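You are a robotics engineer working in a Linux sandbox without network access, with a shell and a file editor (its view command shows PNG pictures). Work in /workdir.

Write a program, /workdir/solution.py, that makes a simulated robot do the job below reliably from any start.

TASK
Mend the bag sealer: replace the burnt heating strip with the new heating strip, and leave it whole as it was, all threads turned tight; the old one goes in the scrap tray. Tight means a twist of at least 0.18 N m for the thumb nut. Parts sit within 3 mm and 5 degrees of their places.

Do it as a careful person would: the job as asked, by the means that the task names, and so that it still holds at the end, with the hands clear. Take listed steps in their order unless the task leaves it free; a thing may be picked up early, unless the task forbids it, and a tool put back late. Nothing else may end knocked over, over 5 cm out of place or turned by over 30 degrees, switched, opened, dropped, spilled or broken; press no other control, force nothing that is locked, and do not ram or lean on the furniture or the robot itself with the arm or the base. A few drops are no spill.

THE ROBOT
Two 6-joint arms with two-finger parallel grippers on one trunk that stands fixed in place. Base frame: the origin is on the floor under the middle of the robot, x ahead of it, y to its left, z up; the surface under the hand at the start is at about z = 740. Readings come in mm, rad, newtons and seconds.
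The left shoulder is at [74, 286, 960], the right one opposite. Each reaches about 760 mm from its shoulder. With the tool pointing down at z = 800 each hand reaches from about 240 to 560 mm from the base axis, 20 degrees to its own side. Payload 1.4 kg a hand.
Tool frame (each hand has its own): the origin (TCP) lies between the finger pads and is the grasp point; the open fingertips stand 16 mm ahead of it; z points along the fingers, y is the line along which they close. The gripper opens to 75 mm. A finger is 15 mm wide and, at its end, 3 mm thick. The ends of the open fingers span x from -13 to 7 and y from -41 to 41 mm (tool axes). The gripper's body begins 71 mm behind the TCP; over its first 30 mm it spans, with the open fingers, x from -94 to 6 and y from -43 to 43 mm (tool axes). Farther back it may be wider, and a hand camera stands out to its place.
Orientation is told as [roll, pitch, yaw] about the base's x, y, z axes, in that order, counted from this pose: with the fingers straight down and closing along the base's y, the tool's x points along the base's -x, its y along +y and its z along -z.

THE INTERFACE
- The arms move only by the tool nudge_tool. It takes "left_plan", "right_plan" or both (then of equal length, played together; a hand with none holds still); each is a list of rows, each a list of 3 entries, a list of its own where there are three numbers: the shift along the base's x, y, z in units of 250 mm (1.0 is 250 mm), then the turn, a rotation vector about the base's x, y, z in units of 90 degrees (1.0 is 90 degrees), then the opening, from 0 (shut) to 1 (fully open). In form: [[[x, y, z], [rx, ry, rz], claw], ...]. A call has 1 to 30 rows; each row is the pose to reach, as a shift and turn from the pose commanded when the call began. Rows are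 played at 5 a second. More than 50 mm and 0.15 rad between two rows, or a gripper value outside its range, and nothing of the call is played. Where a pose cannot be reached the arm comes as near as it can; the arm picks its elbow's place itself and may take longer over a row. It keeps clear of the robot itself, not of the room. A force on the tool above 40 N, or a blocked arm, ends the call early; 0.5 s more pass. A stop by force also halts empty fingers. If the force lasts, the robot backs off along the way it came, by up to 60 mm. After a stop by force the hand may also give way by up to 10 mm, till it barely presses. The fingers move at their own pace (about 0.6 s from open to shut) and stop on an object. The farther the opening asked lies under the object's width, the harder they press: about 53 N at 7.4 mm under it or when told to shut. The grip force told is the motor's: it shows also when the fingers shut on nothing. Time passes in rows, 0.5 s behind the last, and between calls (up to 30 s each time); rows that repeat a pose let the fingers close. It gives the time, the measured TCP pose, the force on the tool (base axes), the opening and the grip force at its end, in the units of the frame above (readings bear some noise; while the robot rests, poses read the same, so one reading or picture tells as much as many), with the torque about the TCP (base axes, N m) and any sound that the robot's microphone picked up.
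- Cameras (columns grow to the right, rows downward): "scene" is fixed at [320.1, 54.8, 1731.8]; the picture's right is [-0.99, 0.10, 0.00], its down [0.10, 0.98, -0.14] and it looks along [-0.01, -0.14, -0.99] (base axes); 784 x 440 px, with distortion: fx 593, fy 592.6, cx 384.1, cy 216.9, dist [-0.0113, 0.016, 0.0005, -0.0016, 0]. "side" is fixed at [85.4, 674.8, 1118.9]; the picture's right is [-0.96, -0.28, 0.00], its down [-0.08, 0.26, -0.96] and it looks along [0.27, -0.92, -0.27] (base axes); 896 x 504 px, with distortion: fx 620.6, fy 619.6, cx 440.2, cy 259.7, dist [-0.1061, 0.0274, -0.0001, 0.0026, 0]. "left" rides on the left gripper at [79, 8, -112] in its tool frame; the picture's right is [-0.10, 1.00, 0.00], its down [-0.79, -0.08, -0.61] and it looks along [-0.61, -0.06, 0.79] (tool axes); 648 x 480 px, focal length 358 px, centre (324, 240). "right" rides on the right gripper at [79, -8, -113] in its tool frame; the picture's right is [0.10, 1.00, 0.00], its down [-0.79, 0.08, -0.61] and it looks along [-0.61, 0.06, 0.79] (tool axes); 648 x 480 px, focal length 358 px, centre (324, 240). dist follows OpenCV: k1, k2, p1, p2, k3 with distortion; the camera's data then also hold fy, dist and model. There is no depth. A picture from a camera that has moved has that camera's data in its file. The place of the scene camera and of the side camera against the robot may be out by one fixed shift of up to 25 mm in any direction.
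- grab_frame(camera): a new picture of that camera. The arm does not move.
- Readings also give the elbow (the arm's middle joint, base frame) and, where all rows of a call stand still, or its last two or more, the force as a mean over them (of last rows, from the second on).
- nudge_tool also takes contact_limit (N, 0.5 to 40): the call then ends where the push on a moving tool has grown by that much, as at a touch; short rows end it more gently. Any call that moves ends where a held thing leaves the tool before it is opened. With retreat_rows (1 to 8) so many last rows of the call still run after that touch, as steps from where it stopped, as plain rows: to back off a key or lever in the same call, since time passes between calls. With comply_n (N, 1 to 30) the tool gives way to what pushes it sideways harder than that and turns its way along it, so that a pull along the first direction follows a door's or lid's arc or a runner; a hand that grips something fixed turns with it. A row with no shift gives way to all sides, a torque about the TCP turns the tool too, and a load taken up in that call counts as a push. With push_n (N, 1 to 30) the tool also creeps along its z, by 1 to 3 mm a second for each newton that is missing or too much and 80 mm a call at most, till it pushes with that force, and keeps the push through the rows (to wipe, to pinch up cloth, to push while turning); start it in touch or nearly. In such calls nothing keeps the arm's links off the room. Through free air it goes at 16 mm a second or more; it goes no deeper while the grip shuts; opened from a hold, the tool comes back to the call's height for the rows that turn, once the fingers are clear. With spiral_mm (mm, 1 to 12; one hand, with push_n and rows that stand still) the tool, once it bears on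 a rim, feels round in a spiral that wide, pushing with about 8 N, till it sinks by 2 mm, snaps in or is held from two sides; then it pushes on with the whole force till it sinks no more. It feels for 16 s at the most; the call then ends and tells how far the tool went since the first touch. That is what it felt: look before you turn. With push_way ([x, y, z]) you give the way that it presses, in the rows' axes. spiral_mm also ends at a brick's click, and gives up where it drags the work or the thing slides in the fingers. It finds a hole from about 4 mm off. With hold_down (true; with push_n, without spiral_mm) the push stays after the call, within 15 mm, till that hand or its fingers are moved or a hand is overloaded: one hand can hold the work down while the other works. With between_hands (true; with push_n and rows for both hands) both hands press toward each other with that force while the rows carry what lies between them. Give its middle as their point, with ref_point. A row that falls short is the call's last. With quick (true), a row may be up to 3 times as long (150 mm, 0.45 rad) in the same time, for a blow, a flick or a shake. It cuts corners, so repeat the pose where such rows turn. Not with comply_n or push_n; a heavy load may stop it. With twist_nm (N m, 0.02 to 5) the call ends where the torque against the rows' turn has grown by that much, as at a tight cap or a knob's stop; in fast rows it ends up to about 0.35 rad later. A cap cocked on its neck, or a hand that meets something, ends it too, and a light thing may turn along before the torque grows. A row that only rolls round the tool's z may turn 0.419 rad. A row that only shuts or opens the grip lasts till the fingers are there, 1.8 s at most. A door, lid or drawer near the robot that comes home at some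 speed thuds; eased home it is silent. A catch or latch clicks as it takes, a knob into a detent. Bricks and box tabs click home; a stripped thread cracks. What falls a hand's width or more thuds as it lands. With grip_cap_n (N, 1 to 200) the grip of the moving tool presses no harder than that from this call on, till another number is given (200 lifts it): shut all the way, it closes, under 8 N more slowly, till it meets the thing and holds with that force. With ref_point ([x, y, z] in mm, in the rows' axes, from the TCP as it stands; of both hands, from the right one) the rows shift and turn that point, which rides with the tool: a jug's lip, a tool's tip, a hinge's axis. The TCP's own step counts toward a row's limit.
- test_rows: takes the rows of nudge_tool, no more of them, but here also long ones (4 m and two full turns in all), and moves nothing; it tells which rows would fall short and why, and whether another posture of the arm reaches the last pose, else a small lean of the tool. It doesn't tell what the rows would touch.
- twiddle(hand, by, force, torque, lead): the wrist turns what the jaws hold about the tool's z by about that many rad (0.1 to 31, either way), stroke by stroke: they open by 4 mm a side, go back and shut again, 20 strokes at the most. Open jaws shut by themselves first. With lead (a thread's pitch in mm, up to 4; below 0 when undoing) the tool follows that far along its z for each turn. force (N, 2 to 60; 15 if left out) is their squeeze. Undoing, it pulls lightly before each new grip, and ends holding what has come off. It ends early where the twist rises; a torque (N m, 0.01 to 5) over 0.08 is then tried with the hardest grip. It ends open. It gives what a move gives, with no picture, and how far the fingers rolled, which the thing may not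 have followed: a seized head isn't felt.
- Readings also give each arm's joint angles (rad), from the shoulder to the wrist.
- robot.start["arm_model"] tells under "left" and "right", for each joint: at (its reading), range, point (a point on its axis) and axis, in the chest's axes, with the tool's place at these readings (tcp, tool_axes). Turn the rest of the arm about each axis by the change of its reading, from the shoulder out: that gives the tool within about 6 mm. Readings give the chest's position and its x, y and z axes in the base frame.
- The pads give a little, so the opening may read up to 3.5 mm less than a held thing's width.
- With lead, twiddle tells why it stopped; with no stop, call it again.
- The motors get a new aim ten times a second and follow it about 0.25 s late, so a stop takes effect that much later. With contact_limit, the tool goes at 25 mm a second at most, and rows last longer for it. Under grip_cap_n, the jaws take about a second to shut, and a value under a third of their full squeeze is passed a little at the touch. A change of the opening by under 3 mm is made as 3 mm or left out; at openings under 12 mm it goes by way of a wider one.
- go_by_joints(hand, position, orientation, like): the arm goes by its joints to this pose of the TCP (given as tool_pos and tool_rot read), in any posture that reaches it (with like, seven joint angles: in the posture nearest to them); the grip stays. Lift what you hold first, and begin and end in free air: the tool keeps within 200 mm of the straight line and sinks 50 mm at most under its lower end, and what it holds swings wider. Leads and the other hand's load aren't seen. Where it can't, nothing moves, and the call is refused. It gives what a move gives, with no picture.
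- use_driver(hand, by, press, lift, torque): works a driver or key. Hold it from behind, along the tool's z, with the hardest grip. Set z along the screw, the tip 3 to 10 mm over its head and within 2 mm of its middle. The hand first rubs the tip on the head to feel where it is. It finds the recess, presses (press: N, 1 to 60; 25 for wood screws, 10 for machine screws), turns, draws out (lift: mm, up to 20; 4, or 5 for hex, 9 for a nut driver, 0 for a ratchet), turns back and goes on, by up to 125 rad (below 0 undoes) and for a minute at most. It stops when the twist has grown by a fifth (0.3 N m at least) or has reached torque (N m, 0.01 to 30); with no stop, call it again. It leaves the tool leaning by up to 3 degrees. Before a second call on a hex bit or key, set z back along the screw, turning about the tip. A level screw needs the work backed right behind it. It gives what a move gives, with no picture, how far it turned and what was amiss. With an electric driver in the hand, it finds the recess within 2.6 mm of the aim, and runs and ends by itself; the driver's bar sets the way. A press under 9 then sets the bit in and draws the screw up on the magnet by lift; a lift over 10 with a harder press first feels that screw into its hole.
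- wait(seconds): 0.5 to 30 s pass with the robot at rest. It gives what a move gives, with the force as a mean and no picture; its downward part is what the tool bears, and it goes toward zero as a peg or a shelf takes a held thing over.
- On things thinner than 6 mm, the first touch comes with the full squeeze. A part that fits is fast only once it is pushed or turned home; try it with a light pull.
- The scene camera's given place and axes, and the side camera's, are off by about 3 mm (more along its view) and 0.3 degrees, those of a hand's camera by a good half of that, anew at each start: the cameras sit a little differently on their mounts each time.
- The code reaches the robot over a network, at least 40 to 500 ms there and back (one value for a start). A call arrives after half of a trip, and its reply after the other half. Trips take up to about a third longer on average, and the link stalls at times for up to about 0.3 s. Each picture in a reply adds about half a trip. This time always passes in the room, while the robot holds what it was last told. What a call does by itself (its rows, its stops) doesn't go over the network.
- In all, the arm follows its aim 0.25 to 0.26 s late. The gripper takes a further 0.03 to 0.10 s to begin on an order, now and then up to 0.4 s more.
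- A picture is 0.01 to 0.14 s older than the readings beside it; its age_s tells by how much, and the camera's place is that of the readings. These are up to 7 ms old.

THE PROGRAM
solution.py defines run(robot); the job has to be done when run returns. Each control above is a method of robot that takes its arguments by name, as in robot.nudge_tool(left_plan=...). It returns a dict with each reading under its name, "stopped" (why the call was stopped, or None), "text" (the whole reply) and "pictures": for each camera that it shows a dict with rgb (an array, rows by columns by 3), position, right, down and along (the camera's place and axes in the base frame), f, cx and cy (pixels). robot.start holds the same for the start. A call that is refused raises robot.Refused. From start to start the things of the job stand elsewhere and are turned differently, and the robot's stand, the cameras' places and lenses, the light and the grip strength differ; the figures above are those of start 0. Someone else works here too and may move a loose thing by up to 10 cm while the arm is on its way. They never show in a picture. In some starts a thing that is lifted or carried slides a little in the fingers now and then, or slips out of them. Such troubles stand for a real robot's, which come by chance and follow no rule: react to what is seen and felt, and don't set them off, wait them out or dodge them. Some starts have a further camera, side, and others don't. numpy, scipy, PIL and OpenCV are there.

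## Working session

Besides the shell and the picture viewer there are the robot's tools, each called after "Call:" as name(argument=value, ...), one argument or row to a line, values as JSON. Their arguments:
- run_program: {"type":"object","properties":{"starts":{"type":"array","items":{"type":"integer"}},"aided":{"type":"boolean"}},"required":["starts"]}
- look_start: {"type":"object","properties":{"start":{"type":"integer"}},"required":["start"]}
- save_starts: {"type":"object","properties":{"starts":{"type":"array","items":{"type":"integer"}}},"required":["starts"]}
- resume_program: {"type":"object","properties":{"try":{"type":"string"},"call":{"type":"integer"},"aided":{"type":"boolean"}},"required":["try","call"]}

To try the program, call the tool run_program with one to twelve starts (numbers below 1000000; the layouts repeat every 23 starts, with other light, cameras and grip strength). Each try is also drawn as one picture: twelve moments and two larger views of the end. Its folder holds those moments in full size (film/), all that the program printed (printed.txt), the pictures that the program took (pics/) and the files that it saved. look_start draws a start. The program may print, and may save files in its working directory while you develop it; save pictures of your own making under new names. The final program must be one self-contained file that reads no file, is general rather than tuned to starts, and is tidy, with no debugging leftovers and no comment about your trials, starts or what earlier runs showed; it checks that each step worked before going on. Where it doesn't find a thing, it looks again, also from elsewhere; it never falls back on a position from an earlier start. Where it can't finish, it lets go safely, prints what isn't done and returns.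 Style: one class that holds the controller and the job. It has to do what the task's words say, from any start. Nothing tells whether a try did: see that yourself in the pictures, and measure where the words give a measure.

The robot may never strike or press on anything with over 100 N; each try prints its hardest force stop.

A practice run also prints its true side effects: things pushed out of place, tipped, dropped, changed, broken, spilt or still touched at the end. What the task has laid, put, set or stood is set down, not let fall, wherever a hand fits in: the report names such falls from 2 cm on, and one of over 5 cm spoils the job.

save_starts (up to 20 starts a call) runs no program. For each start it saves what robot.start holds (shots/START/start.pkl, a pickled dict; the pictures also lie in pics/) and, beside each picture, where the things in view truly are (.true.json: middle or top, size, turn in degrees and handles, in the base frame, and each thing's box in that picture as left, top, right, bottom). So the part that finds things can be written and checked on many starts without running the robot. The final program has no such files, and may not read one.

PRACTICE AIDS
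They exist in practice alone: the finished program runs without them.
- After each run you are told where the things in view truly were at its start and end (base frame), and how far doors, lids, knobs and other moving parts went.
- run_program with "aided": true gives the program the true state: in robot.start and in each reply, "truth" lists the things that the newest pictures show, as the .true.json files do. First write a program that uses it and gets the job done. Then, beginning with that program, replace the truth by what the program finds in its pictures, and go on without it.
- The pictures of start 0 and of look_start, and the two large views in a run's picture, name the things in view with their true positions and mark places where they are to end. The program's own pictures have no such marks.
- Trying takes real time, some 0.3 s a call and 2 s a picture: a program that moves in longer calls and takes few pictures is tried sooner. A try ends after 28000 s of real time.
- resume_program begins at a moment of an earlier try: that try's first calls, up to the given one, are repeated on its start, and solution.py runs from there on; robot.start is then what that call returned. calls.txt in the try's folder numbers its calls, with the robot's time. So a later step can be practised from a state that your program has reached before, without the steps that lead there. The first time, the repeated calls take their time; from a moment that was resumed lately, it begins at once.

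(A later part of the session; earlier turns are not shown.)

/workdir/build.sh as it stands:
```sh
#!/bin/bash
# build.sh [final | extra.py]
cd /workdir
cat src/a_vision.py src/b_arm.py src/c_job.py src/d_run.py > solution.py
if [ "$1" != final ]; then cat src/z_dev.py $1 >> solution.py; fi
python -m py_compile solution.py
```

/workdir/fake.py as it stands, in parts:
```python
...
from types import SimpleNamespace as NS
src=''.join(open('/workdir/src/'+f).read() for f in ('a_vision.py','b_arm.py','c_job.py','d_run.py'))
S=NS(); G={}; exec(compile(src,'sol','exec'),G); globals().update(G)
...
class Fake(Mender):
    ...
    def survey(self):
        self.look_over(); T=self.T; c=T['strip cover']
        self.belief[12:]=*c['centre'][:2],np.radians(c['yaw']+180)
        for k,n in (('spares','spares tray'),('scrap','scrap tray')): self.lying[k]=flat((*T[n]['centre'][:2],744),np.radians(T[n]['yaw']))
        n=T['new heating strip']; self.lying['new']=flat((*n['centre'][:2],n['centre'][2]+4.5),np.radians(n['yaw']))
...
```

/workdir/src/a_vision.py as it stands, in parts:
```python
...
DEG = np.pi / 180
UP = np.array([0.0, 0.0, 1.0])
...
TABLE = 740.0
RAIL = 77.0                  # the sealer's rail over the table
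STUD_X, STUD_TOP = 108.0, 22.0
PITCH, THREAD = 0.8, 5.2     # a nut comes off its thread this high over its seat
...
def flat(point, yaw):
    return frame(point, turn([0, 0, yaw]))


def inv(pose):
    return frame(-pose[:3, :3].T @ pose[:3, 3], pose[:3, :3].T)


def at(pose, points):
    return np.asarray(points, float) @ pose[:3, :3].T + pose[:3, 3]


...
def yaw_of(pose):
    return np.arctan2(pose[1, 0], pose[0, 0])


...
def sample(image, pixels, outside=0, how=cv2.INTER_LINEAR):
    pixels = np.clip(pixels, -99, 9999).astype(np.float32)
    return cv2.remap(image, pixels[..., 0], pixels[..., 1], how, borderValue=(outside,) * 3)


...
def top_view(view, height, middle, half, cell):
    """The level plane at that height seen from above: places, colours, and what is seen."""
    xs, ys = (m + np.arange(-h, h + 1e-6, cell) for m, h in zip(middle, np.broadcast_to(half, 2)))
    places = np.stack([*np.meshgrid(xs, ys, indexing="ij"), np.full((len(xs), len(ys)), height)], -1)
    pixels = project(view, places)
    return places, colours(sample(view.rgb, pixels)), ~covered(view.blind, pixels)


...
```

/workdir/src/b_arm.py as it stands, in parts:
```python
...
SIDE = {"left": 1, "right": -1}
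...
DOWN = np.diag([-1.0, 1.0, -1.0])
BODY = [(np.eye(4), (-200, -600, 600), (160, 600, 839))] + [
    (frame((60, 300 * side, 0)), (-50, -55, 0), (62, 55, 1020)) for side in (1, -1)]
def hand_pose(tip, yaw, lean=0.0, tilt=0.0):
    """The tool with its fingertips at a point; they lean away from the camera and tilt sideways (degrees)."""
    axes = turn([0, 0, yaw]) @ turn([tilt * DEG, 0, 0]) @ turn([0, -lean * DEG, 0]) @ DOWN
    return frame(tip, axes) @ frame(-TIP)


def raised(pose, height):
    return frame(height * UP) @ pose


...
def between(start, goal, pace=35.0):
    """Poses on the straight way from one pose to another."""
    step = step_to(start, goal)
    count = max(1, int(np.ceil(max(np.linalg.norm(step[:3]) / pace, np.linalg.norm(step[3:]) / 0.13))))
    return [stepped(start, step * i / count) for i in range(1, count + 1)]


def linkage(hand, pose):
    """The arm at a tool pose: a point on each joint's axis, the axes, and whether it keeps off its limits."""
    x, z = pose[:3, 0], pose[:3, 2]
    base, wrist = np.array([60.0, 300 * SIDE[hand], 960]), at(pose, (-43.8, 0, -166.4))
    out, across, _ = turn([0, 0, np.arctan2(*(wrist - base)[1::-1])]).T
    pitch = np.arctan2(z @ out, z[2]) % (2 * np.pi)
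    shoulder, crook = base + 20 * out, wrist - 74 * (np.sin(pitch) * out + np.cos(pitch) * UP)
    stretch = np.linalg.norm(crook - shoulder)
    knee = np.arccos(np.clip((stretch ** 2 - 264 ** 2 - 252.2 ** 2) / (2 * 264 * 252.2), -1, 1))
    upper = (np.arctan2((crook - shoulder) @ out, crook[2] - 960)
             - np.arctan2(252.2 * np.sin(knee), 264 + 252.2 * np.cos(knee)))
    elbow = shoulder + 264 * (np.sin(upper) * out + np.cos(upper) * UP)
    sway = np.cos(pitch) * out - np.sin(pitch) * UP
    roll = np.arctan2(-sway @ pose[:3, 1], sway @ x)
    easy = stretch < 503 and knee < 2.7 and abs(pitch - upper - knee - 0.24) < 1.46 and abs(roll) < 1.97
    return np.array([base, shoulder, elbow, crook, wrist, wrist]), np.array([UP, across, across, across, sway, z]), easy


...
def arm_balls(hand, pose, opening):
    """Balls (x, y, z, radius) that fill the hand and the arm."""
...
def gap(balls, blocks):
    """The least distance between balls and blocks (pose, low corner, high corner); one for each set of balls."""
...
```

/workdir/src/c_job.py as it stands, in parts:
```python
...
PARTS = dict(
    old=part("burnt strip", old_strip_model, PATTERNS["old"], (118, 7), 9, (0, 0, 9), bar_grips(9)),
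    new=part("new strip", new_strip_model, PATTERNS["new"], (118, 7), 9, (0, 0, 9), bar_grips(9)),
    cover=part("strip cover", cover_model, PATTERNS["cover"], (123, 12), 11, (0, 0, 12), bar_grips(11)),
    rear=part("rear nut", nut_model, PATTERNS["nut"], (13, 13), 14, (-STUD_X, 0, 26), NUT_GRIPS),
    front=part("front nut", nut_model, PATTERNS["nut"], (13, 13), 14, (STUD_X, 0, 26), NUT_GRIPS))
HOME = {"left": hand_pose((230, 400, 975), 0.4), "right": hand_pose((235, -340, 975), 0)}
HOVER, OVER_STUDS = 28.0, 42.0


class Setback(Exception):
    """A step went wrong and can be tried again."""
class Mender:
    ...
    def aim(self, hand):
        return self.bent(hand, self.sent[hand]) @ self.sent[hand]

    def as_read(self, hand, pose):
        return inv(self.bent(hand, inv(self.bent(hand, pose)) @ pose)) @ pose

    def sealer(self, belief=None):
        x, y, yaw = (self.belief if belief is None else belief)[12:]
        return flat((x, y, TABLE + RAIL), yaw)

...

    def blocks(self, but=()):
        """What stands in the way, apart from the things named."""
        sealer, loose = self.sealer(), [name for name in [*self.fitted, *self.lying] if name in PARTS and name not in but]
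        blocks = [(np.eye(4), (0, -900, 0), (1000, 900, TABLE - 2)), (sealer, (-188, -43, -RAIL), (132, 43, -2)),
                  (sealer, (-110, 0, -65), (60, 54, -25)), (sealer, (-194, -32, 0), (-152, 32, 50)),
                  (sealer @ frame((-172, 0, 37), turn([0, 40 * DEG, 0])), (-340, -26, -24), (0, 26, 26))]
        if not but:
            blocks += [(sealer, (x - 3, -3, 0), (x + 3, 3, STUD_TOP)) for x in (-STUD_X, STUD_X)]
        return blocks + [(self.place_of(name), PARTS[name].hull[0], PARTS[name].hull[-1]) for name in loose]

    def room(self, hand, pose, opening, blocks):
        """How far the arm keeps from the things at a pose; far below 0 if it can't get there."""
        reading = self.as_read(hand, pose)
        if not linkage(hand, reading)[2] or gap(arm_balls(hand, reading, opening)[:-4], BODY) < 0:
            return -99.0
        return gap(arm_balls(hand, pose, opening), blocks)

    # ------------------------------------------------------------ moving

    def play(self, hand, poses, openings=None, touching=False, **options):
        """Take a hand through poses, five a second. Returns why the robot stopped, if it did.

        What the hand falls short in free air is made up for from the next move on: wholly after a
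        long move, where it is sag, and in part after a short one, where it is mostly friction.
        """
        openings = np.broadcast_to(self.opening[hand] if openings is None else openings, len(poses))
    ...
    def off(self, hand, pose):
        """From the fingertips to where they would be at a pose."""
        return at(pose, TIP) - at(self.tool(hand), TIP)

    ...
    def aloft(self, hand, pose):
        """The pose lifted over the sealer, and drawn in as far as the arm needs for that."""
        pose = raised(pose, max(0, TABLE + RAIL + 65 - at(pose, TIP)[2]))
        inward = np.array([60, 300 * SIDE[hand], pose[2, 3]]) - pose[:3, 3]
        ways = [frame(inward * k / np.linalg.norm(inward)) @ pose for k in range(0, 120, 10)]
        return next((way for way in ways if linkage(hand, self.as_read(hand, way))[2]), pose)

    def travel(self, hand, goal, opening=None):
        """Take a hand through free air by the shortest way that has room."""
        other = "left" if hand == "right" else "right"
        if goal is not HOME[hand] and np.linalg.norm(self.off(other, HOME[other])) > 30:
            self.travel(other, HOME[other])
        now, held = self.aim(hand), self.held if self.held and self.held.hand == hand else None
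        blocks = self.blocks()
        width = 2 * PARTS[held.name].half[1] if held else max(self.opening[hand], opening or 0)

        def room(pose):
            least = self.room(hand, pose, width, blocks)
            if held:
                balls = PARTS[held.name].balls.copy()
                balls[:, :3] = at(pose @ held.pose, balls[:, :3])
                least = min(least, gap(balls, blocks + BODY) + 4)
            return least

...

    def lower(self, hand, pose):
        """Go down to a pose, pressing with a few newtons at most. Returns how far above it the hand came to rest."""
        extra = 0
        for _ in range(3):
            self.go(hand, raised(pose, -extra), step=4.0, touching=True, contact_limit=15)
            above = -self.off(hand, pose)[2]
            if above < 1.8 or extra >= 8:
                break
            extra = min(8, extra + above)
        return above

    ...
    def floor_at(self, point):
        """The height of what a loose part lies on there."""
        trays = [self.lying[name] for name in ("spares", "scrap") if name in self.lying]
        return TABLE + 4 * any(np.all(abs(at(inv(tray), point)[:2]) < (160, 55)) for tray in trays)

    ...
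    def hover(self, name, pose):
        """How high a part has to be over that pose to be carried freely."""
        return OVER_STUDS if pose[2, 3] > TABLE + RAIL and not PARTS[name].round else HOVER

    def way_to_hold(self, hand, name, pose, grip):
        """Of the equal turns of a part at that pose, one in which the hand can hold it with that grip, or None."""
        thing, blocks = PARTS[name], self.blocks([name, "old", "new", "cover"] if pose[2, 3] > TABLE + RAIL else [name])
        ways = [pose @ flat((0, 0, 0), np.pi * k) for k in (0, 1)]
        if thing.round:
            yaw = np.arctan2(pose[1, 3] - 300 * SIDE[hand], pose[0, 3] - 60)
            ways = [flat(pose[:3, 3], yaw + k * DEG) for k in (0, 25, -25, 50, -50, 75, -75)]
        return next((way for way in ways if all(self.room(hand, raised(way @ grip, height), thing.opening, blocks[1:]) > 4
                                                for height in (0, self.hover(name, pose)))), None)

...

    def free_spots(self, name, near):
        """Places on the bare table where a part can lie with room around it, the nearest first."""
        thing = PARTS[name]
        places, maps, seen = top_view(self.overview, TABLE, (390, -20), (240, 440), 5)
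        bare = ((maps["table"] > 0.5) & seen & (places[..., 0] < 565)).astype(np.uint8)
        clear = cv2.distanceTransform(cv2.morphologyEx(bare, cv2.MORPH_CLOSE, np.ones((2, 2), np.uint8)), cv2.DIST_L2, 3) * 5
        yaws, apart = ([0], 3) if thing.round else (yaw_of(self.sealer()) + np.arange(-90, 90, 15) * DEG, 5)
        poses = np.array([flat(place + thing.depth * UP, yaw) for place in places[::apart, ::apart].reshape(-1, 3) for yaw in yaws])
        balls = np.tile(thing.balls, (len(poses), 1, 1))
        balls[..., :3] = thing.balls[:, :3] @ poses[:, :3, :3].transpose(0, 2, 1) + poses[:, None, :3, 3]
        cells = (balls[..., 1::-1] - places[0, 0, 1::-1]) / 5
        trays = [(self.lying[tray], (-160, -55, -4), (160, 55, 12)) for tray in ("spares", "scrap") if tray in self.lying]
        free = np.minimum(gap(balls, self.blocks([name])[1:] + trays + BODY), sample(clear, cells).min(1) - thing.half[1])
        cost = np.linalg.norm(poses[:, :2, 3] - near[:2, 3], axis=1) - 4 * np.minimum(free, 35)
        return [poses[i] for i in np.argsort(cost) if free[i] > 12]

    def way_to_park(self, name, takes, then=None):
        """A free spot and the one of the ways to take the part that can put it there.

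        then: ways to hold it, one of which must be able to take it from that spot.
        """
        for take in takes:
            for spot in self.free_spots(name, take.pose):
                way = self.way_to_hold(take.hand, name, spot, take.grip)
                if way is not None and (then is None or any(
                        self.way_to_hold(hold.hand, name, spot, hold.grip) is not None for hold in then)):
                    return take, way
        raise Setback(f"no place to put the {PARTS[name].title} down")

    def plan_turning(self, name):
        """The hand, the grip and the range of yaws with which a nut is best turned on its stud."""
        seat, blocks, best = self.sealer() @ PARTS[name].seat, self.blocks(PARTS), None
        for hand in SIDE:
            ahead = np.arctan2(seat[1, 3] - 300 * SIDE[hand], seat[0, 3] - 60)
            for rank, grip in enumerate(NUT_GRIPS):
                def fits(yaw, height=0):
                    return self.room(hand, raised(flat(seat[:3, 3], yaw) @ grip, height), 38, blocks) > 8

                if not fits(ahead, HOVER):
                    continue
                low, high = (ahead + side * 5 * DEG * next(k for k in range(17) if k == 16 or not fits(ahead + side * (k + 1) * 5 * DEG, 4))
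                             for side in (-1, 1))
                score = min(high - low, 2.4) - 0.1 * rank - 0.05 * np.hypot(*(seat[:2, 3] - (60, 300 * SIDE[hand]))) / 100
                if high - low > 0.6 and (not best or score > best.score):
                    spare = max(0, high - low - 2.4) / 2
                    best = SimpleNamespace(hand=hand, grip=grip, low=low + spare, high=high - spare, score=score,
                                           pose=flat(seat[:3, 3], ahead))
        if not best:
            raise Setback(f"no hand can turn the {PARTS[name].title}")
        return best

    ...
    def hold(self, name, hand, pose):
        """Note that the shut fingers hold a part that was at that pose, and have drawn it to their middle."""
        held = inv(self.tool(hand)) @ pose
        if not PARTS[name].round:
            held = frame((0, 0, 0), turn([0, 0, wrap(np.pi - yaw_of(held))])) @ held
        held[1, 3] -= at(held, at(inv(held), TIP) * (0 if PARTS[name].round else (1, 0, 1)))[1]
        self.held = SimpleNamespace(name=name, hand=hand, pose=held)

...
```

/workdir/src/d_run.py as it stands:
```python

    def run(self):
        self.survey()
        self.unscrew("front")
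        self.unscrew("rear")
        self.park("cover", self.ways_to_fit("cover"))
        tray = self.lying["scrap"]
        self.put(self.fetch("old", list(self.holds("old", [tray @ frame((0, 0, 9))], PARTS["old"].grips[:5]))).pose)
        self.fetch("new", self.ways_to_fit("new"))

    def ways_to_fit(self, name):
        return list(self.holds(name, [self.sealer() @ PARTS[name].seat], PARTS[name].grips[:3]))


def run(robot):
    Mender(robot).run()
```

```bash
cd /workdir && cat > ed.py <<'EOF'
"""tiny edit helpers (dev only)"""
class F:
    def __init__(s,p): s.p='/workdir/src/'+p; s.s=open(s.p).read()
    def rep(s,a,b):
        assert a in s.s,a
        s.s=s.s.replace(a,b); return s
    def cut(s,a,b,new):
        i=s.s.index(a); j=s.s.index(b,i) if b else len(s.s)
        s.s=s.s[:i]+new+s.s[j:]; return s
    def save(s): open(s.p,'w').write(s.s)
EOF
python - <<'EOF'
from ed import F
f=F('c_job.py')
f.cut("    def travel(self, hand","    def lower(",'''    def route(self, hand, start, goal, opening, held):
        """The shortest way through free air that has room, as poses, or None."""
        blocks = self.blocks()

        def room(pose):
            least = self.room(hand, pose, opening, blocks)
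            if held:
                balls = PARTS[held.name].balls.copy()
                balls[:, :3] = at(pose @ held.pose, balls[:, :3])
                least = min(least, gap(balls, self.blocks_without(held.name) + BODY) + 4)
            return least

        hubs = [hand_pose((x, y * SIDE[hand], 930), yaw) for x, y in ((310, 150), (300, 300), (330, 0))
                for yaw in (-0.5 * SIDE[hand], yaw_of(goal) + np.pi)]
        up, over = self.aloft(hand, start), self.aloft(hand, goal)
        needed, best = max(0, min(14, room(start) - 2, room(goal) - 2)), (min(0, room(start) - 2), None)
        for stops in [[goal], [up, goal], [over, goal], [up, over, goal]] + [[up, hub, over, goal] for hub in hubs]:
            legs = list(zip([start] + stops, stops))
            least = min(room(pose) for leg in legs for pose in between(*leg, 15))
            best = max(best, (least, [pose for leg in legs for pose in between(*leg)] + [goal]), key=lambda entry: entry[0])
            if least >= needed:
                break
        return best[1]

    def travel(self, hand, goal, opening=None):
        other = "left" if hand == "right" else "right"
        if goal is not HOME[hand] and np.linalg.norm(self.off(other, HOME[other])) > 30:
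            self.travel(other, HOME[other])
        held = self.held if self.held and self.held.hand == hand else None
        width = 2 * PARTS[held.name].half[1] if held else max(self.opening[hand], opening or 0)
        poses = self.route(hand, self.aim(hand), goal, width, held)
        if not poses:
            raise Setback(f"no free way for the {hand} hand")
        if self.play(hand, poses, opening) or np.linalg.norm(self.off(hand, goal)) > 20:
            raise Setback(f"the {hand} arm was stopped on its way")

''')
f.rep("        blocks = self.blocks()\n\n        def room(pose):","        blocks = self.blocks([held.name] if held else [])\n\n        def room(pose):")
f.rep("self.blocks_without(held.name) + BODY","blocks + BODY")
f.rep("        if not but:\n            blocks += [(sealer, (x - 3, -3, 0), (x + 3, 3, STUD_TOP)) for x in (-STUD_X, STUD_X)]\n",
      "        if studs:\n            blocks += [(sealer, (x - 3, -3, 0), (x + 3, 3, STUD_TOP)) for x in (-STUD_X, STUD_X)]\n")
f.rep("def blocks(self, but=()):","def blocks(self, but=(), studs=False):")
f.rep("self.blocks([held.name] if held else [])","self.blocks([held.name] if held else [], True)")
f.cut("        for take in takes:\n","        raise Setback(f\"no place",'''        for take in takes:
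            start = raised(take.pose @ take.grip, self.hover(name, take.pose))
            held = SimpleNamespace(name=name, pose=inv(take.grip))
            for spot in self.free_spots(name, take.pose):
                way = self.way_to_hold(take.hand, name, spot, take.grip)
                if (way is not None and self.room(take.hand, raised(way @ take.grip, 60), 32, self.blocks()) > 20
                        and (then is None or any(self.way_to_hold(hold.hand, name, spot, hold.grip) is not None for hold in then))
                        and self.route(take.hand, start, raised(way @ take.grip, HOVER), 24, held)):
                    return take, way
''')
f.rep('''        free = np.minimum(gap(balls, self.blocks([name])[1:] + trays + BODY),''','''        under_arm = [(self.sealer(), (-460, -50, -RAIL), (-150, 50, 0))]
        free = np.minimum(gap(balls, self.blocks([name])[1:] + trays + under_arm + BODY),''')
f.rep('''        cost = np.linalg.norm(poses[:, :2, 3] - near[:2, 3], axis=1) - 4 * np.minimum(free, 35)
''','''        cost = np.linalg.norm(poses[:, :2, 3] - near[:2, 3], axis=1) - 4 * np.minimum(free, 35) - 60 * abs(poses[:, :3, 0] @ near[:3, 0])
''')
f.rep("not fits(ahead + side * (k + 1) * 5 * DEG, 4))","not fits(ahead + side * (k + 1) * 5 * DEG, 10 + 5 * side))")
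f.save()
EOF
(python fake.py 0 1 2 3 4 5 6 7 8 9 10 11 > /tmp/f1 2>&1 & python fake.py 12 13 14 15 16 17 18 19 20 21 22 > /tmp/f2 2>&1; wait); cat /tmp/f1 /tmp/f2
```

```text
0 ok front:l25/135 ->(405,35,-38) rear:r15/115 ->(360,-250,59) cover:r0 ->(350,-35,113) old:r0 ->(326,146,-6) new:r0 t321 cpu1
1 ok front:l15/138 ->(495,140,-20) rear:r15/110 ->(375,-70,61) cover:r0 ->(375,90,96) old:l20 ->(383,282,6) new:r0 t321 cpu2
2 ok front:l15/138 ->(450,140,-22) rear:r15/120 ->(345,-160,26) cover:r0 ->(350,15,77) old:l10 ->(366,228,19) new:r0 t322 cpu1
3 ok front:l20/135 ->(420,80,-31) rear:r15/115 ->(345,-280,79) cover:r0 ->(375,-85,82) old:l30 ->(400,315,7) old:l0 ->(377,194,-0) new:r0 t347 cpu3
4 ok front:l15/138 ->(375,125,-29) rear:r5/135 ->(345,-55,91) cover:r0 ->(325,-235,83) old:l0 ->(344,268,-2) new:r0 t320 cpu2
5 ok front:l15/138 ->(450,170,-18) rear:r15/115 ->(345,-130,31) cover:r0 ->(350,15,76) old:l0 ->(391,277,-3) new:r0 t321 cpu2
6 ok front:l25/135 ->(405,20,-39) rear:r15/110 ->(375,-85,59) cover:r10 ->(225,-335,-74) old:r0 ->(425,65,1) old:l0 ->(438,143,0) new:r0 t352 cpu4
7 ok front:r15/138 ->(480,20,37) rear:r15/110 ->(510,-295,76) cover:r0 ->(375,-110,67) old:r0 ->(364,136,15) new:r0 t308 cpu1
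8 ok front:l15/138 ->(435,155,-21) rear:r15/130 ->(390,-160,23) cover:r0 ->(350,-285,-30) old:l10 ->(383,276,4) new:r0 t318 cpu2
9 SETBACK no place to put the strip cover down front:l15/138 ->(375,35,-15) rear:r15/115 ->(525,-220,85) t264 cpu3
10 ok front:r15/138 ->(465,35,65) rear:r15/135 ->(390,-325,71) cover:r0 ->(225,-10,78) old:r0 ->(400,90,-12) old:l0 ->(379,182,-9) new:r0 t333 cpu2
11 ok front:l15/138 ->(345,80,12) rear:r15/138 ->(375,-205,17) cover:r0 ->(325,-160,96) old:l10 ->(525,65,-99) old:l0 ->(337,185,-12) new:r0 t328 cpu3
12 ok front:l15/138 ->(360,35,-16) rear:r5/135 ->(510,-175,66) cover:r0 ->(525,-335,91) old:r0 ->(325,-35,91) old:l0 ->(339,177,-1) new:r0 t340 cpu3
13 ok front:l15/138 ->(360,20,7) rear:r15/135 ->(390,-205,41) cover:r0 ->(325,-35,115) old:l20 ->(385,193,5) new:r0 t318 cpu2
14 ok front:l35/90 ->(465,35,-33) rear:r5/135 ->(420,-70,83) cover:r0 ->(225,-210,100) old:r0 ->(400,90,100) old:l0 ->(406,271,-11) new:r0 t362 cpu2
15 ok front:r15/138 ->(435,50,43) rear:r15/120 ->(510,-250,81) cover:r0 ->(525,-85,96) old:r0 ->(325,-35,96) old:l0 ->(341,165,19) new:r0 t339 cpu2
16 ok front:l15/138 ->(480,50,-6) rear:r15/138 ->(390,-250,84) cover:r0 ->(350,-260,96) old:r0 ->(338,145,8) new:r0 t304 cpu2
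17 ok front:l15/138 ->(525,125,-21) rear:r15/115 ->(360,-205,93) cover:r0 ->(300,-310,96) old:l0 ->(461,255,-8) new:r0 t327 cpu9
18 ok front:r15/138 ->(435,-10,-12) rear:r15/138 ->(360,-310,-2) cover:r0 ->(350,-160,83) old:r0 ->(336,150,3) new:r0 t301 cpu2
19 ok front:r15/138 ->(495,-10,34) rear:r15/130 ->(345,-310,23) cover:r0 ->(375,-135,80) old:r0 ->(361,126,6) new:r10 t305 cpu1
20 ok front:r30/120 ->(510,20,-15) rear:r15/130 ->(435,-265,80) cover:r0 ->(275,-85,73) old:r0 ->(375,40,133) old:l0 ->(433,180,-18) new:r0 t344 cpu2
21 ok front:l15/138 ->(375,35,-65) rear:r15/130 ->(405,-205,40) cover:r0 ->(325,-60,98) old:l20 ->(425,240,-7) old:l0 ->(347,146,-0) new:r0 t333 cpu3
22 ok front:l15/138 ->(480,155,-19) rear:r15/115 ->(375,-145,26) cover:r0 ->(375,40,90) old:l20 ->(550,140,-90) old:l0 ->(338,276,9) new:r0 t340 cpu2
```

```bash
cd /workdir && python - <<'EOF'
from ed import F
f=F('b_arm.py')
f.rep("the axes, and whether it keeps off its limits.","the axes, and about how many mm it keeps off its limits.")
f.rep("    easy = stretch < 503 and knee < 2.7 and abs(pitch - upper - knee - 0.24) < 1.46 and abs(roll) < 1.97\n",
      "    ease = min(503 - stretch, 200 * (2.7 - knee), 200 * (1.46 - abs(pitch - upper - knee - 0.24)), 200 * (1.97 - abs(roll)))\n")
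f.rep("sway, z]), easy","sway, z]), ease")
f.save()
f=F('c_job.py')
f.cut('''        """How far the arm keeps from the things at a pose''',"    # ------------------------------------------------------------ moving",'''        """How far the arm keeps from the things at a pose; below 0 also where it can't get."""
        ease = linkage(hand, pose)[2]
        if ease < -25:
            return ease
        reading = self.as_read(hand, pose)
        ease = min(linkage(hand, reading)[2], gap(arm_balls(hand, reading, opening)[:-4], BODY))
        return ease if ease < 0 else gap(arm_balls(hand, pose, opening), blocks)

''')
f.rep("if linkage(hand, self.as_read(hand, way))[2]), pose)","if linkage(hand, self.as_read(hand, way))[2] > 0), pose)")
f.rep("not fits(ahead + side * (k + 1) * 5 * DEG, 10 + 5 * side))","not fits(ahead + side * (k + 1) * 5 * DEG, (2, 10 + 5 * side)))")
f.cut("                def fits(yaw, height=0):","                    continue",'''                def fits(yaw, heights):
                    return all(self.room(hand, raised(flat(seat[:3, 3], yaw) @ grip, height), 37, blocks) > 6 for height in heights)

                if not fits(ahead, (0, HOVER + THREAD)):
''')
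f.rep('''        if studs:
''','''        blocks += [(self.lying[tray], low, high) for tray in TRAYS if tray in self.lying for low, high in TRAY_WALLS]
        if studs:
''')
f.rep("HOVER, OVER_STUDS = 28.0, 42.0\n",'''HOVER, OVER_STUDS = 28.0, 42.0
TRAYS = ("spares", "scrap")
TRAY_WALLS = [((-160, y - 2, -4), (160, y + 2, 12)) for y in (-53, 53)] + [((x - 2, -55, -4), (x + 2, 55, 12)) for x in (-158, 158)]
''')
f.cut("    def free_spots(self","    def way_to_park",'''    def free_spots(self, name, near):
        """Places on the table or in the spares tray where a part can lie with room around it, the nearest first."""
        thing = PARTS[name]
        places, maps, seen = top_view(self.overview, TABLE, (390, -20), (240, 440), 5)
        bare = ((maps["table"] + maps["green"] > 0.5) & seen & (places[..., 0] < 565)).astype(np.uint8)
        clear = cv2.distanceTransform(cv2.morphologyEx(bare, cv2.MORPH_CLOSE, np.ones((3, 3), np.uint8)), cv2.DIST_L2, 3) * 5
        yaws = [0] if thing.round else yaw_of(self.sealer()) + np.arange(-90, 90, 15) * DEG
        points = places[::3, ::3][clear[::3, ::3] > 20] + thing.depth * UP
        poses = np.repeat([flat((0, 0, 0), yaw) for yaw in yaws], len(points), axis=0)
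        poses[:, :3, 3] = np.tile(points, (len(yaws), 1))
        balls = np.tile(thing.balls, (len(poses), 1, 1))
        balls[..., :3] = thing.balls[:, :3] @ poses[:, :3, :3].transpose(0, 2, 1) + poses[:, None, :3, 3]
        cells = (balls[..., 1::-1] - places[0, 0, 1::-1]) / 5
        barred = [(self.sealer(), (-460, -50, -RAIL), (-150, 50, 0)), (self.lying["scrap"], (-160, -55, -4), (160, 55, 12))]
        free = np.minimum(gap(balls, self.blocks([name])[1:] + barred + BODY), sample(clear, cells).min(1) - thing.half[1])
        cost = np.linalg.norm(poses[:, :2, 3] - near[:2, 3], axis=1) - 5 * np.minimum(free, 35) - 60 * abs(poses[:, :3, 0] @ near[:3, 0])
        return (raised(poses[i], self.floor_at(poses[i, :3, 3]) - TABLE) for i in np.argsort(cost) if free[i] > 12)

''')
f.rep('for name in ("spares", "scrap") if name in self.lying]','for name in TRAYS if name in self.lying]')
f.save()
EOF
(python fake.py 0 1 2 3 4 5 6 7 8 9 10 11 > /tmp/f1 2>&1 & python fake.py 12 13 14 15 16 17 18 19 20 21 22 > /tmp/f2 2>&1; wait); cat /tmp/f1 /tmp/f2
```

```text
0 ok front:l25/135 ->(405,35,-38) rear:r10/100 ->(360,-235,62) cover:r0 ->(360,-55,98) old:r0 ->(326,146,-6) new:r0 t321 cpu2
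1 ok front:l15/138 ->(495,140,-20) rear:r15/105 ->(300,-295,1) cover:r0 ->(375,50,96) old:l20 ->(383,282,6) new:r0 t330 cpu3
2 ok front:l15/138 ->(450,140,-22) rear:r10/100 ->(345,-160,76) cover:r0 ->(345,5,92) old:l10 ->(366,228,19) new:r0 t323 cpu3
3 ok front:l20/135 ->(420,80,-31) rear:r10/100 ->(345,-280,79) cover:r0 ->(375,-100,82) old:l30 ->(405,305,7) old:l0 ->(377,194,-0) new:r0 t348 cpu5
4 ok front:l15/138 ->(375,125,-29) rear:r15/105 ->(345,-85,62) cover:r0 ->(315,-250,68) old:l0 ->(344,268,-2) new:r0 t326 cpu3
5 ok front:l15/138 ->(450,170,-18) rear:r10/100 ->(345,-130,81) cover:r0 ->(360,65,76) old:l0 ->(391,277,-3) new:r0 t322 cpu3
6 ok front:l25/135 ->(405,20,-39) rear:r15/105 ->(375,-85,59) cover:r10 ->(225,-340,-74) old:r0 ->(300,-130,91) old:l0 ->(438,143,0) new:r0 t360 cpu6
7 ok front:r15/138 ->(480,20,37) rear:r15/105 ->(510,-295,76) cover:r0 ->(375,-100,67) old:r0 ->(364,136,15) new:r0 t314 cpu2
8 ok front:l15/138 ->(435,155,-21) rear:r15/130 ->(390,-160,23) cover:r0 ->(435,-325,105) old:l10 ->(383,276,4) new:r0 t320 cpu3
9 SETBACK no place to put the new strip down front:l15/138 ->(375,35,-15) rear:r10/100 ->(525,-220,85) cover:r0 ->(270,-160,81) old:r0 ->(326,144,2) t305 cpu3
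10 ok front:r15/138 ->(465,35,65) rear:r15/130 ->(390,-325,71) cover:r0 ->(210,-70,93) old:r0 ->(360,50,153) old:l0 ->(379,182,-9) new:r0 t333 cpu3
11 ok front:l15/138 ->(345,80,12) rear:r15/138 ->(375,-205,17) cover:r0 ->(315,-40,111) old:l10 ->(510,80,-99) old:l0 ->(337,185,-12) new:r0 t329 cpu6
12 ok front:l15/138 ->(360,35,-16) rear:r0/135 ->(495,-205,-38) cover:r10 ->(510,-355,-104) old:r0 ->(315,-10,106) old:l0 ->(339,177,-1) new:r0 t347 cpu4
13 ok front:l15/138 ->(360,20,7) rear:r15/130 ->(390,-205,41) cover:r0 ->(330,-40,115) old:l20 ->(385,193,5) new:r0 t317 cpu3
14 ok front:l35/90 ->(465,35,-33) rear:r0/135 ->(345,-280,79) cover:r0 ->(420,-10,85) old:r0 ->(225,-190,100) old:l0 ->(406,271,-11) new:r0 t364 cpu3
15 ok front:r15/138 ->(435,50,43) rear:r10/100 ->(510,-250,81) cover:r0 ->(525,-100,96) old:r0 ->(345,-25,81) old:l0 ->(341,165,19) new:r0 t340 cpu3
16 ok front:l15/138 ->(480,50,-6) rear:r15/138 ->(375,-220,14) cover:r0 ->(360,-385,-24) old:r0 ->(338,145,8) new:r0 t311 cpu4
17 ok front:l15/138 ->(525,125,-21) rear:r10/95 ->(360,-205,93) cover:r0 ->(300,20,96) old:l0 ->(461,255,-8) new:r0 t330 cpu3
18 ok front:r15/138 ->(435,-10,-12) rear:r15/138 ->(360,-310,-2) cover:r0 ->(345,-145,98) old:r0 ->(336,150,3) new:r0 t301 cpu3
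19 ok front:r15/138 ->(495,-10,34) rear:r15/125 ->(345,-310,23) cover:r0 ->(375,-130,80) old:r0 ->(361,126,6) new:r10 t304 cpu2
20 ok front:r30/120 ->(510,20,-15) rear:r15/130 ->(435,-265,80) cover:r0 ->(270,-85,73) old:r0 ->(375,35,133) old:l0 ->(433,180,-18) new:r0 t344 cpu3
21 ok front:l15/138 ->(375,35,-65) rear:r15/125 ->(405,-205,40) cover:r0 ->(330,-70,98) old:l20 ->(420,260,8) old:l0 ->(347,146,-0) new:r0 t333 cpu5
22 ok front:l15/138 ->(480,155,-19) rear:r10/95 ->(375,-145,76) cover:r0 ->(375,35,90) old:r0 ->(330,-160,90) old:l0 ->(338,276,9) new:r0 t348 cpu3
```

```bash
cd /workdir && cat > t9.py <<'EOF'
import sys
from fake import *
np.set_printoptions(suppress=True,precision=1)
m=Fake(9); m.survey()
for k in list(m.fitted): del m.fitted[k]
P=m.lying['new']; print(P[:3,3],np.degrees(yaw_of(P)))
for g in PARTS['new'].grips:
    for hand in ('right','left'):
        r=[]
        for k in (0,1):
            way=P@flat((0,0,0),np.pi*k)
            for h in (0,28):
                T=raised(way@g,h)
                r.append((round(linkage(hand,T)[2]),round(gap(arm_balls(hand,T,25)[:-4],BODY)),round(gap(arm_balls(hand,T,25),m.blocks(['new'])[1:]))))
        if hand=='right': print((Rotation.from_matrix(g[:3,:3]@DOWN).as_euler('xyz')/DEG).round(),hand,r)
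EOF
python t9.py
```

```text
[ 178.  -143.   748.5] 90.0
[0. 0. 0.] right [(40, -28, 15), (47, -18, 27), (-118, -28, 19), (-118, -18, 31)]
[  0. -10.   0.] right [(17, -28, 15), (26, -28, 27), (-134, -28, 19), (-134, -18, 31)]
[ 0. 10.  0.] right [(67, -31, 15), (72, -21, 27), (-101, -31, 18), (-101, -21, 31)]
[  0. -20.   0.] right [(-2, -37, 14), (9, -37, 27), (-149, -28, 19), (-149, -18, 31)]
[  0. -30.   0.] right [(-13, -42, 13), (-2, -42, 27), (-164, -31, 18), (-164, -23, 31)]
[10.  0.  0.] right [(66, -16, 10), (72, -9, 26), (-143, -40, 25), (-143, -25, 34)]
[-10.   0.   0.] right [(19, -40, 21), (27, -25, 30), (-94, -16, 14), (-94, -9, 30)]
[15.  0.  0.] right [(80, -10, 8), (85, -6, 26), (-157, -45, 27), (-157, -29, 35)]
[-15.   0.   0.] right [(11, -45, 23), (19, -29, 31), (-82, -10, 11), (-82, -6, 30)]
[20.  0.  0.] right [(94, -3, 5), (98, 0, 25), (-171, -50, 28), (-171, -32, 37)]
[-20.   0.   0.] right [(4, -50, 23), (12, -32, 33), (-70, -3, 9), (-70, 0, 29)]
[24.  0.  0.] right [(106, 2, 3), (109, 4, 25), (-182, -53, 29), (-182, -35, 38)]
[-24.   0.   0.] right [(1, -53, 24), (8, -35, 34), (-61, 2, 7), (-61, 4, 29)]
```

```bash
cd /workdir && python - <<'EOF'
from ed import F
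f=F('c_job.py')
f.rep("thing.opening, blocks[1:]) > 4","thing.opening, blocks[1:]) > 1.5")
f.save()
EOF
python fake.py 9; ./build.sh
```

```text
9 SETBACK no place to put the new strip down front:l15/138 ->(375,35,-15) rear:r10/100 ->(525,-220,85) cover:r0 ->(270,-160,81) old:r0 ->(326,144,2) t305 cpu3
```

Call:
run_program(
  starts=[4,9,14,20,2],
  aided=true,
)

```text
start 4: the program ran to its end; ended at 380 s after 149 calls; force stops 0; side effects: strip new is still touched; picture: runs/015_start4/film.png
truly, at the start (base frame, mm): bag sealer middle [442.0, -47.0, 803.0], turned -97.0 degrees; new heating strip middle [243.0, -80.0, 748.0], turned 88.0 degrees; strip cover middle [450.0, -20.0, 823.0], turned -97.0 degrees; thumb nut middle [463.0, 87.0, 836.0], turned -97.0 degrees; thumb nut middle [436.0, -127.0, 836.0], turned -97.0 degrees; scrap tray top [344.0, 268.0, 744.0], turned 178.0 degrees; sealer arm middle [410.0, -319.0, 958.0], turned to 140.0 degrees (shut 0.0, open 140.0); spares tray middle [248.0, -53.0, 748.0], turned -90.0 degrees; scrap tray middle [344.0, 268.0, 748.0], turned 178.0 degrees
truly, at the end (base frame, mm): bag sealer middle [442.0, -47.0, 803.0], turned -97.0 degrees; new heating strip middle [243.0, -81.0, 773.0], turned 88.0 degrees; strip cover middle [361.0, 52.0, 745.0], turned -98.0 degrees; thumb nut middle [465.0, 157.0, 747.0], turned -46.0 degrees; thumb nut middle [527.0, -127.0, 747.0], turned -131.0 degrees; burnt heating strip middle [349.0, 264.0, 748.0], turned -2.0 degrees; scrap tray top [344.0, 268.0, 744.0], turned 178.0 degrees; spares tray middle [248.0, -53.0, 748.0], turned -90.0 degrees; sealer arm middle [411.0, -320.0, 958.0], turned to 140.0 degrees (shut 0.0,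 open 140.0); scrap tray middle [344.0, 268.0, 748.0], turned 178.0 degrees
truly, parts that move: sealer arm turns from 0 (shut) to 140 (open) degrees: 140 at the start, 140 to 140 on the way, 140 at the end
cpu 17

start 9: the program ran to its end; ended at 408 s after 153 calls; force stops 0; side effects: none; picture: runs/015_start9/film.png
truly, at the start (base frame, mm): bag sealer middle [434.0, -133.0, 803.0], turned -99.0 degrees; new heating strip middle [178.0, -143.0, 744.0], turned 90.0 degrees; strip cover middle [443.0, -106.0, 823.0], turned -99.0 degrees; thumb nut middle [460.0, 0.0, 836.0], turned -99.0 degrees; thumb nut middle [425.0, -213.0, 836.0], turned -99.0 degrees; scrap tray top [326.0, 144.0, 744.0], turned -178.0 degrees; spares tray middle [271.0, -161.0, 748.0], turned -92.0 degrees; sealer arm middle [394.0, -405.0, 958.0], turned to 140.0 degrees (shut 0.0, open 140.0); scrap tray middle [326.0, 144.0, 748.0], turned -178.0 degrees; bag sealer leaflet middle [676.0, -97.0, 873.0], turned -81.0 degrees
truly, at the end (base frame, mm): bag sealer middle [434.0, -133.0, 803.0], turned -99.0 degrees; new heating strip middle [178.0, -143.0, 744.0], turned 90.0 degrees; strip cover middle [270.0, -158.0, 749.0], turned -100.0 degrees; thumb nut middle [374.0, 34.0, 747.0], turned -111.0 degrees; thumb nut middle [525.0, -209.0, 747.0], turned -41.0 degrees; burnt heating strip middle [328.0, 143.0, 748.0], turned -179.0 degrees; scrap tray top [326.0, 144.0, 744.0], turned -178.0 degrees; scrap tray middle [326.0, 144.0, 748.0], turned -178.0 degrees; spares tray middle [271.0, -161.0, 748.0], turned -92.0 degrees
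truly, parts that move: sealer arm turns from 0 (shut) to 140 (open) degrees: 140 at the start, 140 to 140 on the way, 140 at the end
EXC Setback('no place to put the new strip down')
cpu 16

start 14: the program ran to its end; ended at 474 s after 194 calls; force stops 0; side effects: strip new is still touched; picture: runs/015_start14/film.png
truly, at the start (base frame, mm): bag sealer middle [502.0, -123.0, 803.0], turned -110.0 degrees; new heating strip middle [325.0, -65.0, 748.0], turned -87.0 degrees; strip cover middle [516.0, -98.0, 823.0], turned -110.0 degrees; thumb nut middle [553.0, 3.0, 836.0], turned -110.0 degrees; thumb nut middle [478.0, -200.0, 836.0], turned -110.0 degrees; scrap tray top [406.0, 271.0, 744.0], turned 169.0 degrees; sealer arm middle [410.0, -382.0, 958.0], turned to 140.0 degrees (shut 0.0, open 140.0); spares tray middle [320.0, -65.0, 748.0], turned -87.0 degrees; scrap tray middle [406.0, 271.0, 748.0], turned 169.0 degrees
truly, at the end (base frame, mm): bag sealer middle [501.0, -123.0, 803.0], turned -110.0 degrees; new heating strip middle [322.0, -65.0, 773.0], turned -87.0 degrees; strip cover middle [243.0, -249.0, 745.0], turned -80.0 degrees; thumb nut middle [464.0, 20.0, 747.0], turned -83.0 degrees; thumb nut middle [419.0, -72.0, 747.0], turned -17.0 degrees; burnt heating strip middle [416.0, 268.0, 748.0], turned 168.0 degrees; scrap tray top [406.0, 271.0, 744.0], turned 169.0 degrees; spares tray middle [320.0, -65.0, 748.0], turned -87.0 degrees; sealer arm middle [411.0, -382.0, 958.0], turned to 140.0 degrees (shut 0.0, open 140.0); scrap tray middle [406.0, 271.0, 748.0], turned 169.0 degrees; bag sealer leaflet middle [726.0, 11.0, 873.0], turned -88.0 degrees
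truly, parts that move: sealer arm turns from 0 (shut) to 140 (open) degrees: 140 at the start, 140 to 140 on the way, 140 at the end
cpu 16

start 20: the program ran to its end; ended at 440 s after 176 calls; force stops 0; side effects: strip new is still touched; picture: runs/015_start20/film.png
truly, at the start (base frame, mm): bag sealer middle [531.0, -188.0, 803.0], turned -92.0 degrees; new heating strip middle [346.0, -244.0, 748.0], turned 82.0 degrees; strip cover middle [536.0, -160.0, 823.0], turned -92.0 degrees; thumb nut middle [540.0, -52.0, 836.0], turned -92.0 degrees; thumb nut middle [532.0, -268.0, 836.0], turned -92.0 degrees; scrap tray top [433.0, 180.0, 744.0], turned 162.0 degrees; spares tray middle [350.0, -227.0, 748.0], turned -102.0 degrees; sealer arm middle [525.0, -462.0, 958.0], turned to 140.0 degrees (shut 0.0, open 140.0); scrap tray middle [433.0, 180.0, 748.0], turned 162.0 degrees
truly, at the end (base frame, mm): bag sealer middle [531.0, -188.0, 803.0], turned -92.0 degrees; new heating strip middle [341.0, -245.0, 774.0], turned 81.0 degrees; strip cover middle [293.0, -61.0, 745.0], turned -107.0 degrees; thumb nut middle [514.0, 30.0, 747.0], turned -92.0 degrees; thumb nut middle [442.0, -378.0, 747.0], turned 164.0 degrees; burnt heating strip middle [436.0, 181.0, 748.0], turned -17.0 degrees; scrap tray top [433.0, 180.0, 744.0], turned 162.0 degrees; spares tray middle [350.0, -227.0, 748.0], turned -102.0 degrees; sealer arm middle [526.0, -462.0, 958.0], turned to 140.0 degrees (shut 0.0, open 140.0); scrap tray middle [433.0, 180.0, 748.0], turned 162.0 degrees
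truly, parts that move: sealer arm turns from 0 (shut) to 140 (open) degrees: 140 at the start, 140 to 140 on the way, 140 at the end
cpu 17

start 2: the program ran to its end; ended at 363 s after 152 calls; force stops 0; side effects: none; picture: runs/015_start2/film.png
truly, at the start (base frame, mm): bag sealer middle [446.0, -79.0, 803.0], turned -88.0 degrees; new heating strip middle [237.0, -75.0, 748.0], turned -92.0 degrees; strip cover middle [449.0, -51.0, 823.0], turned -88.0 degrees; thumb nut middle [445.0, 57.0, 836.0], turned -88.0 degrees; thumb nut middle [454.0, -159.0, 836.0], turned -88.0 degrees; burnt heating strip middle [449.0, -51.0, 821.0], turned -88.0 degrees; scrap tray top [366.0, 228.0, 744.0], turned -161.0 degrees; sealer arm middle [461.0, -353.0, 958.0], turned to 140.0 degrees (shut 0.0, open 140.0); spares tray middle [232.0, -75.0, 748.0], turned -92.0 degrees; scrap tray middle [366.0, 228.0, 748.0], turned -161.0 degrees; bag sealer leaflet middle [673.0, -18.0, 873.0], turned -95.0 degrees
truly, at the end (base frame, mm): bag sealer middle [446.0, -79.0, 803.0], turned -88.0 degrees; new heating strip middle [237.0, -75.0, 748.0], turned -92.0 degrees; strip cover middle [345.0, -8.0, 745.0], turned -87.0 degrees; thumb nut middle [446.0, 144.0, 747.0], turned -112.0 degrees; thumb nut middle [356.0, -189.0, 747.0], turned -55.0 degrees; burnt heating strip middle [375.0, 225.0, 748.0], turned 18.0 degrees; scrap tray top [366.0, 228.0, 744.0], turned -161.0 degrees; scrap tray middle [366.0, 228.0, 748.0], turned -161.0 degrees; sealer arm middle [462.0, -353.0, 958.0], turned to 140.0 degrees (shut 0.0, open 140.0); spares tray middle [232.0, -75.0, 748.0], turned -92.0 degrees; bag sealer leaflet middle [673.0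, -18.0, 873.0], turned -95.0 degrees
truly, parts that move: sealer arm turns from 0 (shut) to 140 (open) degrees: 140 at the start, 140 to 140 on the way, 140 at the end
EXC Setback('no place to put the new strip down')
cpu 16
```

```bash
cd /workdir; grep -h 'CHECKPOINT' runs/015_start{2,4,9,14,20}/log.txt | awk '{printf "%s:%s ", $4,$5} END{print ""}'; grep 'locate\|held\|spot' runs/015_start2/log.txt | grep -v sealer_model | cut -c1-170 | tail -n 22; cat > t9.py <<'EOF'
import sys
from fake import *
np.set_printoptions(suppress=True,precision=1)
def load(run,n=None):
    fs=sorted(glob.glob(f'/workdir/runs/{run}/ck*.pkl'),key=lambda f:int(f.split('ck')[-1][:-4]))
    f=fs[-1] if n is None else f'/workdir/runs/{run}/ck{n}.pkl'
    m=Fake(int(run.split('start')[1])%23); m.__dict__.update(pickle.load(open(f,'rb'))); m.now=dict(m.sent); return m
if __name__=='__main__':
  m=load(sys.argv[1])
  print({k:(v[:3,3],round(np.degrees(yaw_of(v)))) for k,v in m.lying.items()})
  P=m.lying['new']
  for g in PARTS['new'].grips:
    for hand in ('right',):
        r=[]
        for k in (0,1):
            way=P@flat((0,0,0),np.pi*k)
            for h in (0,28):
                T=raised(way@g,h); R=m.as_read(hand,T)
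                r.append((round(linkage(hand,R)[2]),round(gap(arm_balls(hand,R,25)[:-4],BODY)),round(gap(arm_balls(hand,T,25),m.blocks(['new'])[1:]))))
        print((Rotation.from_matrix(g[:3,:3]@DOWN).as_euler('xyz')/DEG).round(),hand,r)
EOF
python t9.py 015_start2
```

```text
survey:16 put:63 unscrew:63 put:122 unscrew:122 lift:128 put:137 lift:145 put:152 survey:16 put:62 unscrew:62 put:111 unscrew:111 lift:118 put:126 lift:134 put:141 lift:149 survey:16 put:63 unscrew:63 put:124 unscrew:124 lift:131 put:138 lift:144 put:153 survey:16 put:85 unscrew:85 put:136 unscrew:136 lift:144 put:151 lift:159 put:168 lift:176 put:185 lift:194 survey:16 put:73 unscrew:73 put:123 unscrew:123 lift:131 put:138 lift:144 put:153 lift:160 put:167 lift:176 
   2.9 #2   locate 1 finger_model span 4 share 0.47 chg [-1.29 -1.   -1.81 -0.   -0.    0.  ] sd [0.08 0.04 0.19 0.01 0.01 0.01]
   5.3 #4   locate 2 finger_model span 4 share 0.46 chg [-0.02  0.92  1.5  -0.   -0.    0.  ] sd [0.08 0.04 0.22 0.01 0.01 0.01]
  29.1 #16   locate 9 new_strip_model span 6 share 0.57 chg [ 1.81 -1.15  0.02  0.   -0.   -0.09] sd [0.72 0.11 0.5  0.1  0.1  0.08]
  29.1 #16   locate 10 new_strip_model span 6 share 0.68 chg [ 0.47  0.83 -0.    0.   -0.    0.29] sd [0.91 0.17 0.5  0.1  0.1  0.15]
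  29.1 #16   locate 11 new_strip_model span 6 share 0.49 chg [ 8.58 -0.03  0.02  0.    0.   -0.12] sd [0.65 0.12 0.5  0.1  0.1  0.12]
  29.1 #16    spot left [450. 140. 754.] [  0.    0.  -22.3] cpu 0.13
 157.9 #58 > see_held
 157.9 #58   locate 13 nut_model span 0 share 0.77 chg [ 0.87 -0.01 -0.47  0.16 -0.97 -0.  ] sd [0.45 0.13 0.38 0.76 0.6  0.01]
 157.9 #58    held [-1.4 -0.   7.9] [-179.5  -13.8  179.6]
 164.7 #63    spot right [ 360. -190.  754.] [ 0.   0.  70.1] cpu 0.11
 306.0 #117 > see_held
 306.0 #117   locate 15 nut_model span 0 share 0.84 chg [ 0.2   0.18 -0.65 -0.03 -1.14  0.  ] sd [0.36 0.11 0.38 0.66 0.64 0.01]
 306.0 #117    held [-0.1  0.2  6.9] [180.   -9.1 179.7]
 312.9 #122    spot right [345. -10. 751.] [ 0.   0.  91.9] cpu 0.34
 326.1 #130 > see_held
 326.1 #130   locate 17 cover_model span 8 share 0.87 chg [-1.13  0.27 -0.16 -0.17 -0.27 -0.13] sd [0.63 0.25 0.99 1.19 2.31 0.39]
 326.1 #130    held [-64.7   0.2   7.8] [ 179.7    0.2 -179.9]
 356.1 #147 > see_held
 356.1 #147   locate 19 old_strip_model span 8 share 0.76 chg [ 1.48  0.07  0.22  0.52 -2.04  0.27] sd [0.51 0.12 1.28 1.07 1.09 0.17]
 356.1 #147    held [-68.8   0.3  17.9] [-179.4   -7.9  179.7]
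    take, spot = self.way_to_park(name, self.holds(name, [self.place_of(name)], PARTS[name].grips), then)
{'spares': (array([240., -76., 744.]), 88), 'scrap': (array([372., 224., 744.]), 18), 'new': (array([469.2, -74.6, 749. ]), 92), 'front': (array([450., 140., 754.]), -22), 'rear': (array([ 360., -190.,  754.]), 70), 'cover': (array([345., -10., 751.]), 92), 'old': (array([372., 224., 753.]), 18)}
[0. 0. 0.] right [(63, 224, -40), (60, 234, -41), (-10, 223, -39), (-10, 234, -41)]
[  0. -10.   0.] right [(80, 225, -43), (76, 235, -42), (-23, 227, -43), (-23, 238, -41)]
[ 0. 10.  0.] right [(45, 222, -43), (42, 232, -41), (0, 219, -43), (0, 228, -41)]
[  0. -20.   0.] right [(93, 225, -43), (89, 235, -42), (-38, 230, -43), (-38, 241, -41)]
[  0. -30.   0.] right [(103, 224, -41), (99, 233, -40), (-56, 231, -41), (-64, 243, -40)]
[10.  0.  0.] right [(23, 256, -43), (20, 266, -41), (-16, 192, -37), (-16, 202, -40)]
[-10.   0.   0.] right [(104, 192, -39), (100, 202, -40), (-3, 255, -43), (-3, 264, -41)]
[15.  0.  0.] right [(3, 272, -44), (0, 280, -40), (-17, 176, -38), (-17, 186, -40)]
[-15.   0.   0.] right [(124, 176, -38), (120, 186, -40), (-33, 270, -44), (-43, 270, -40)]
[20.  0.  0.] right [(-49, 287, -41), (-59, 288, -38), (-19, 161, -35), (-19, 171, -39)]
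[-20.   0.   0.] right [(143, 161, -36), (140, 170, -39), (-46, 277, -43), (-57, 277, -38)]
[24.  0.  0.] right [(-59, 293, -39), (-70, 295, -37), (-19, 149, -34), (-19, 158, -39)]
[-24.   0.   0.] right [(158, 149, -33), (155, 158, -39), (-57, 282, -41), (-67, 282, -37)]
```

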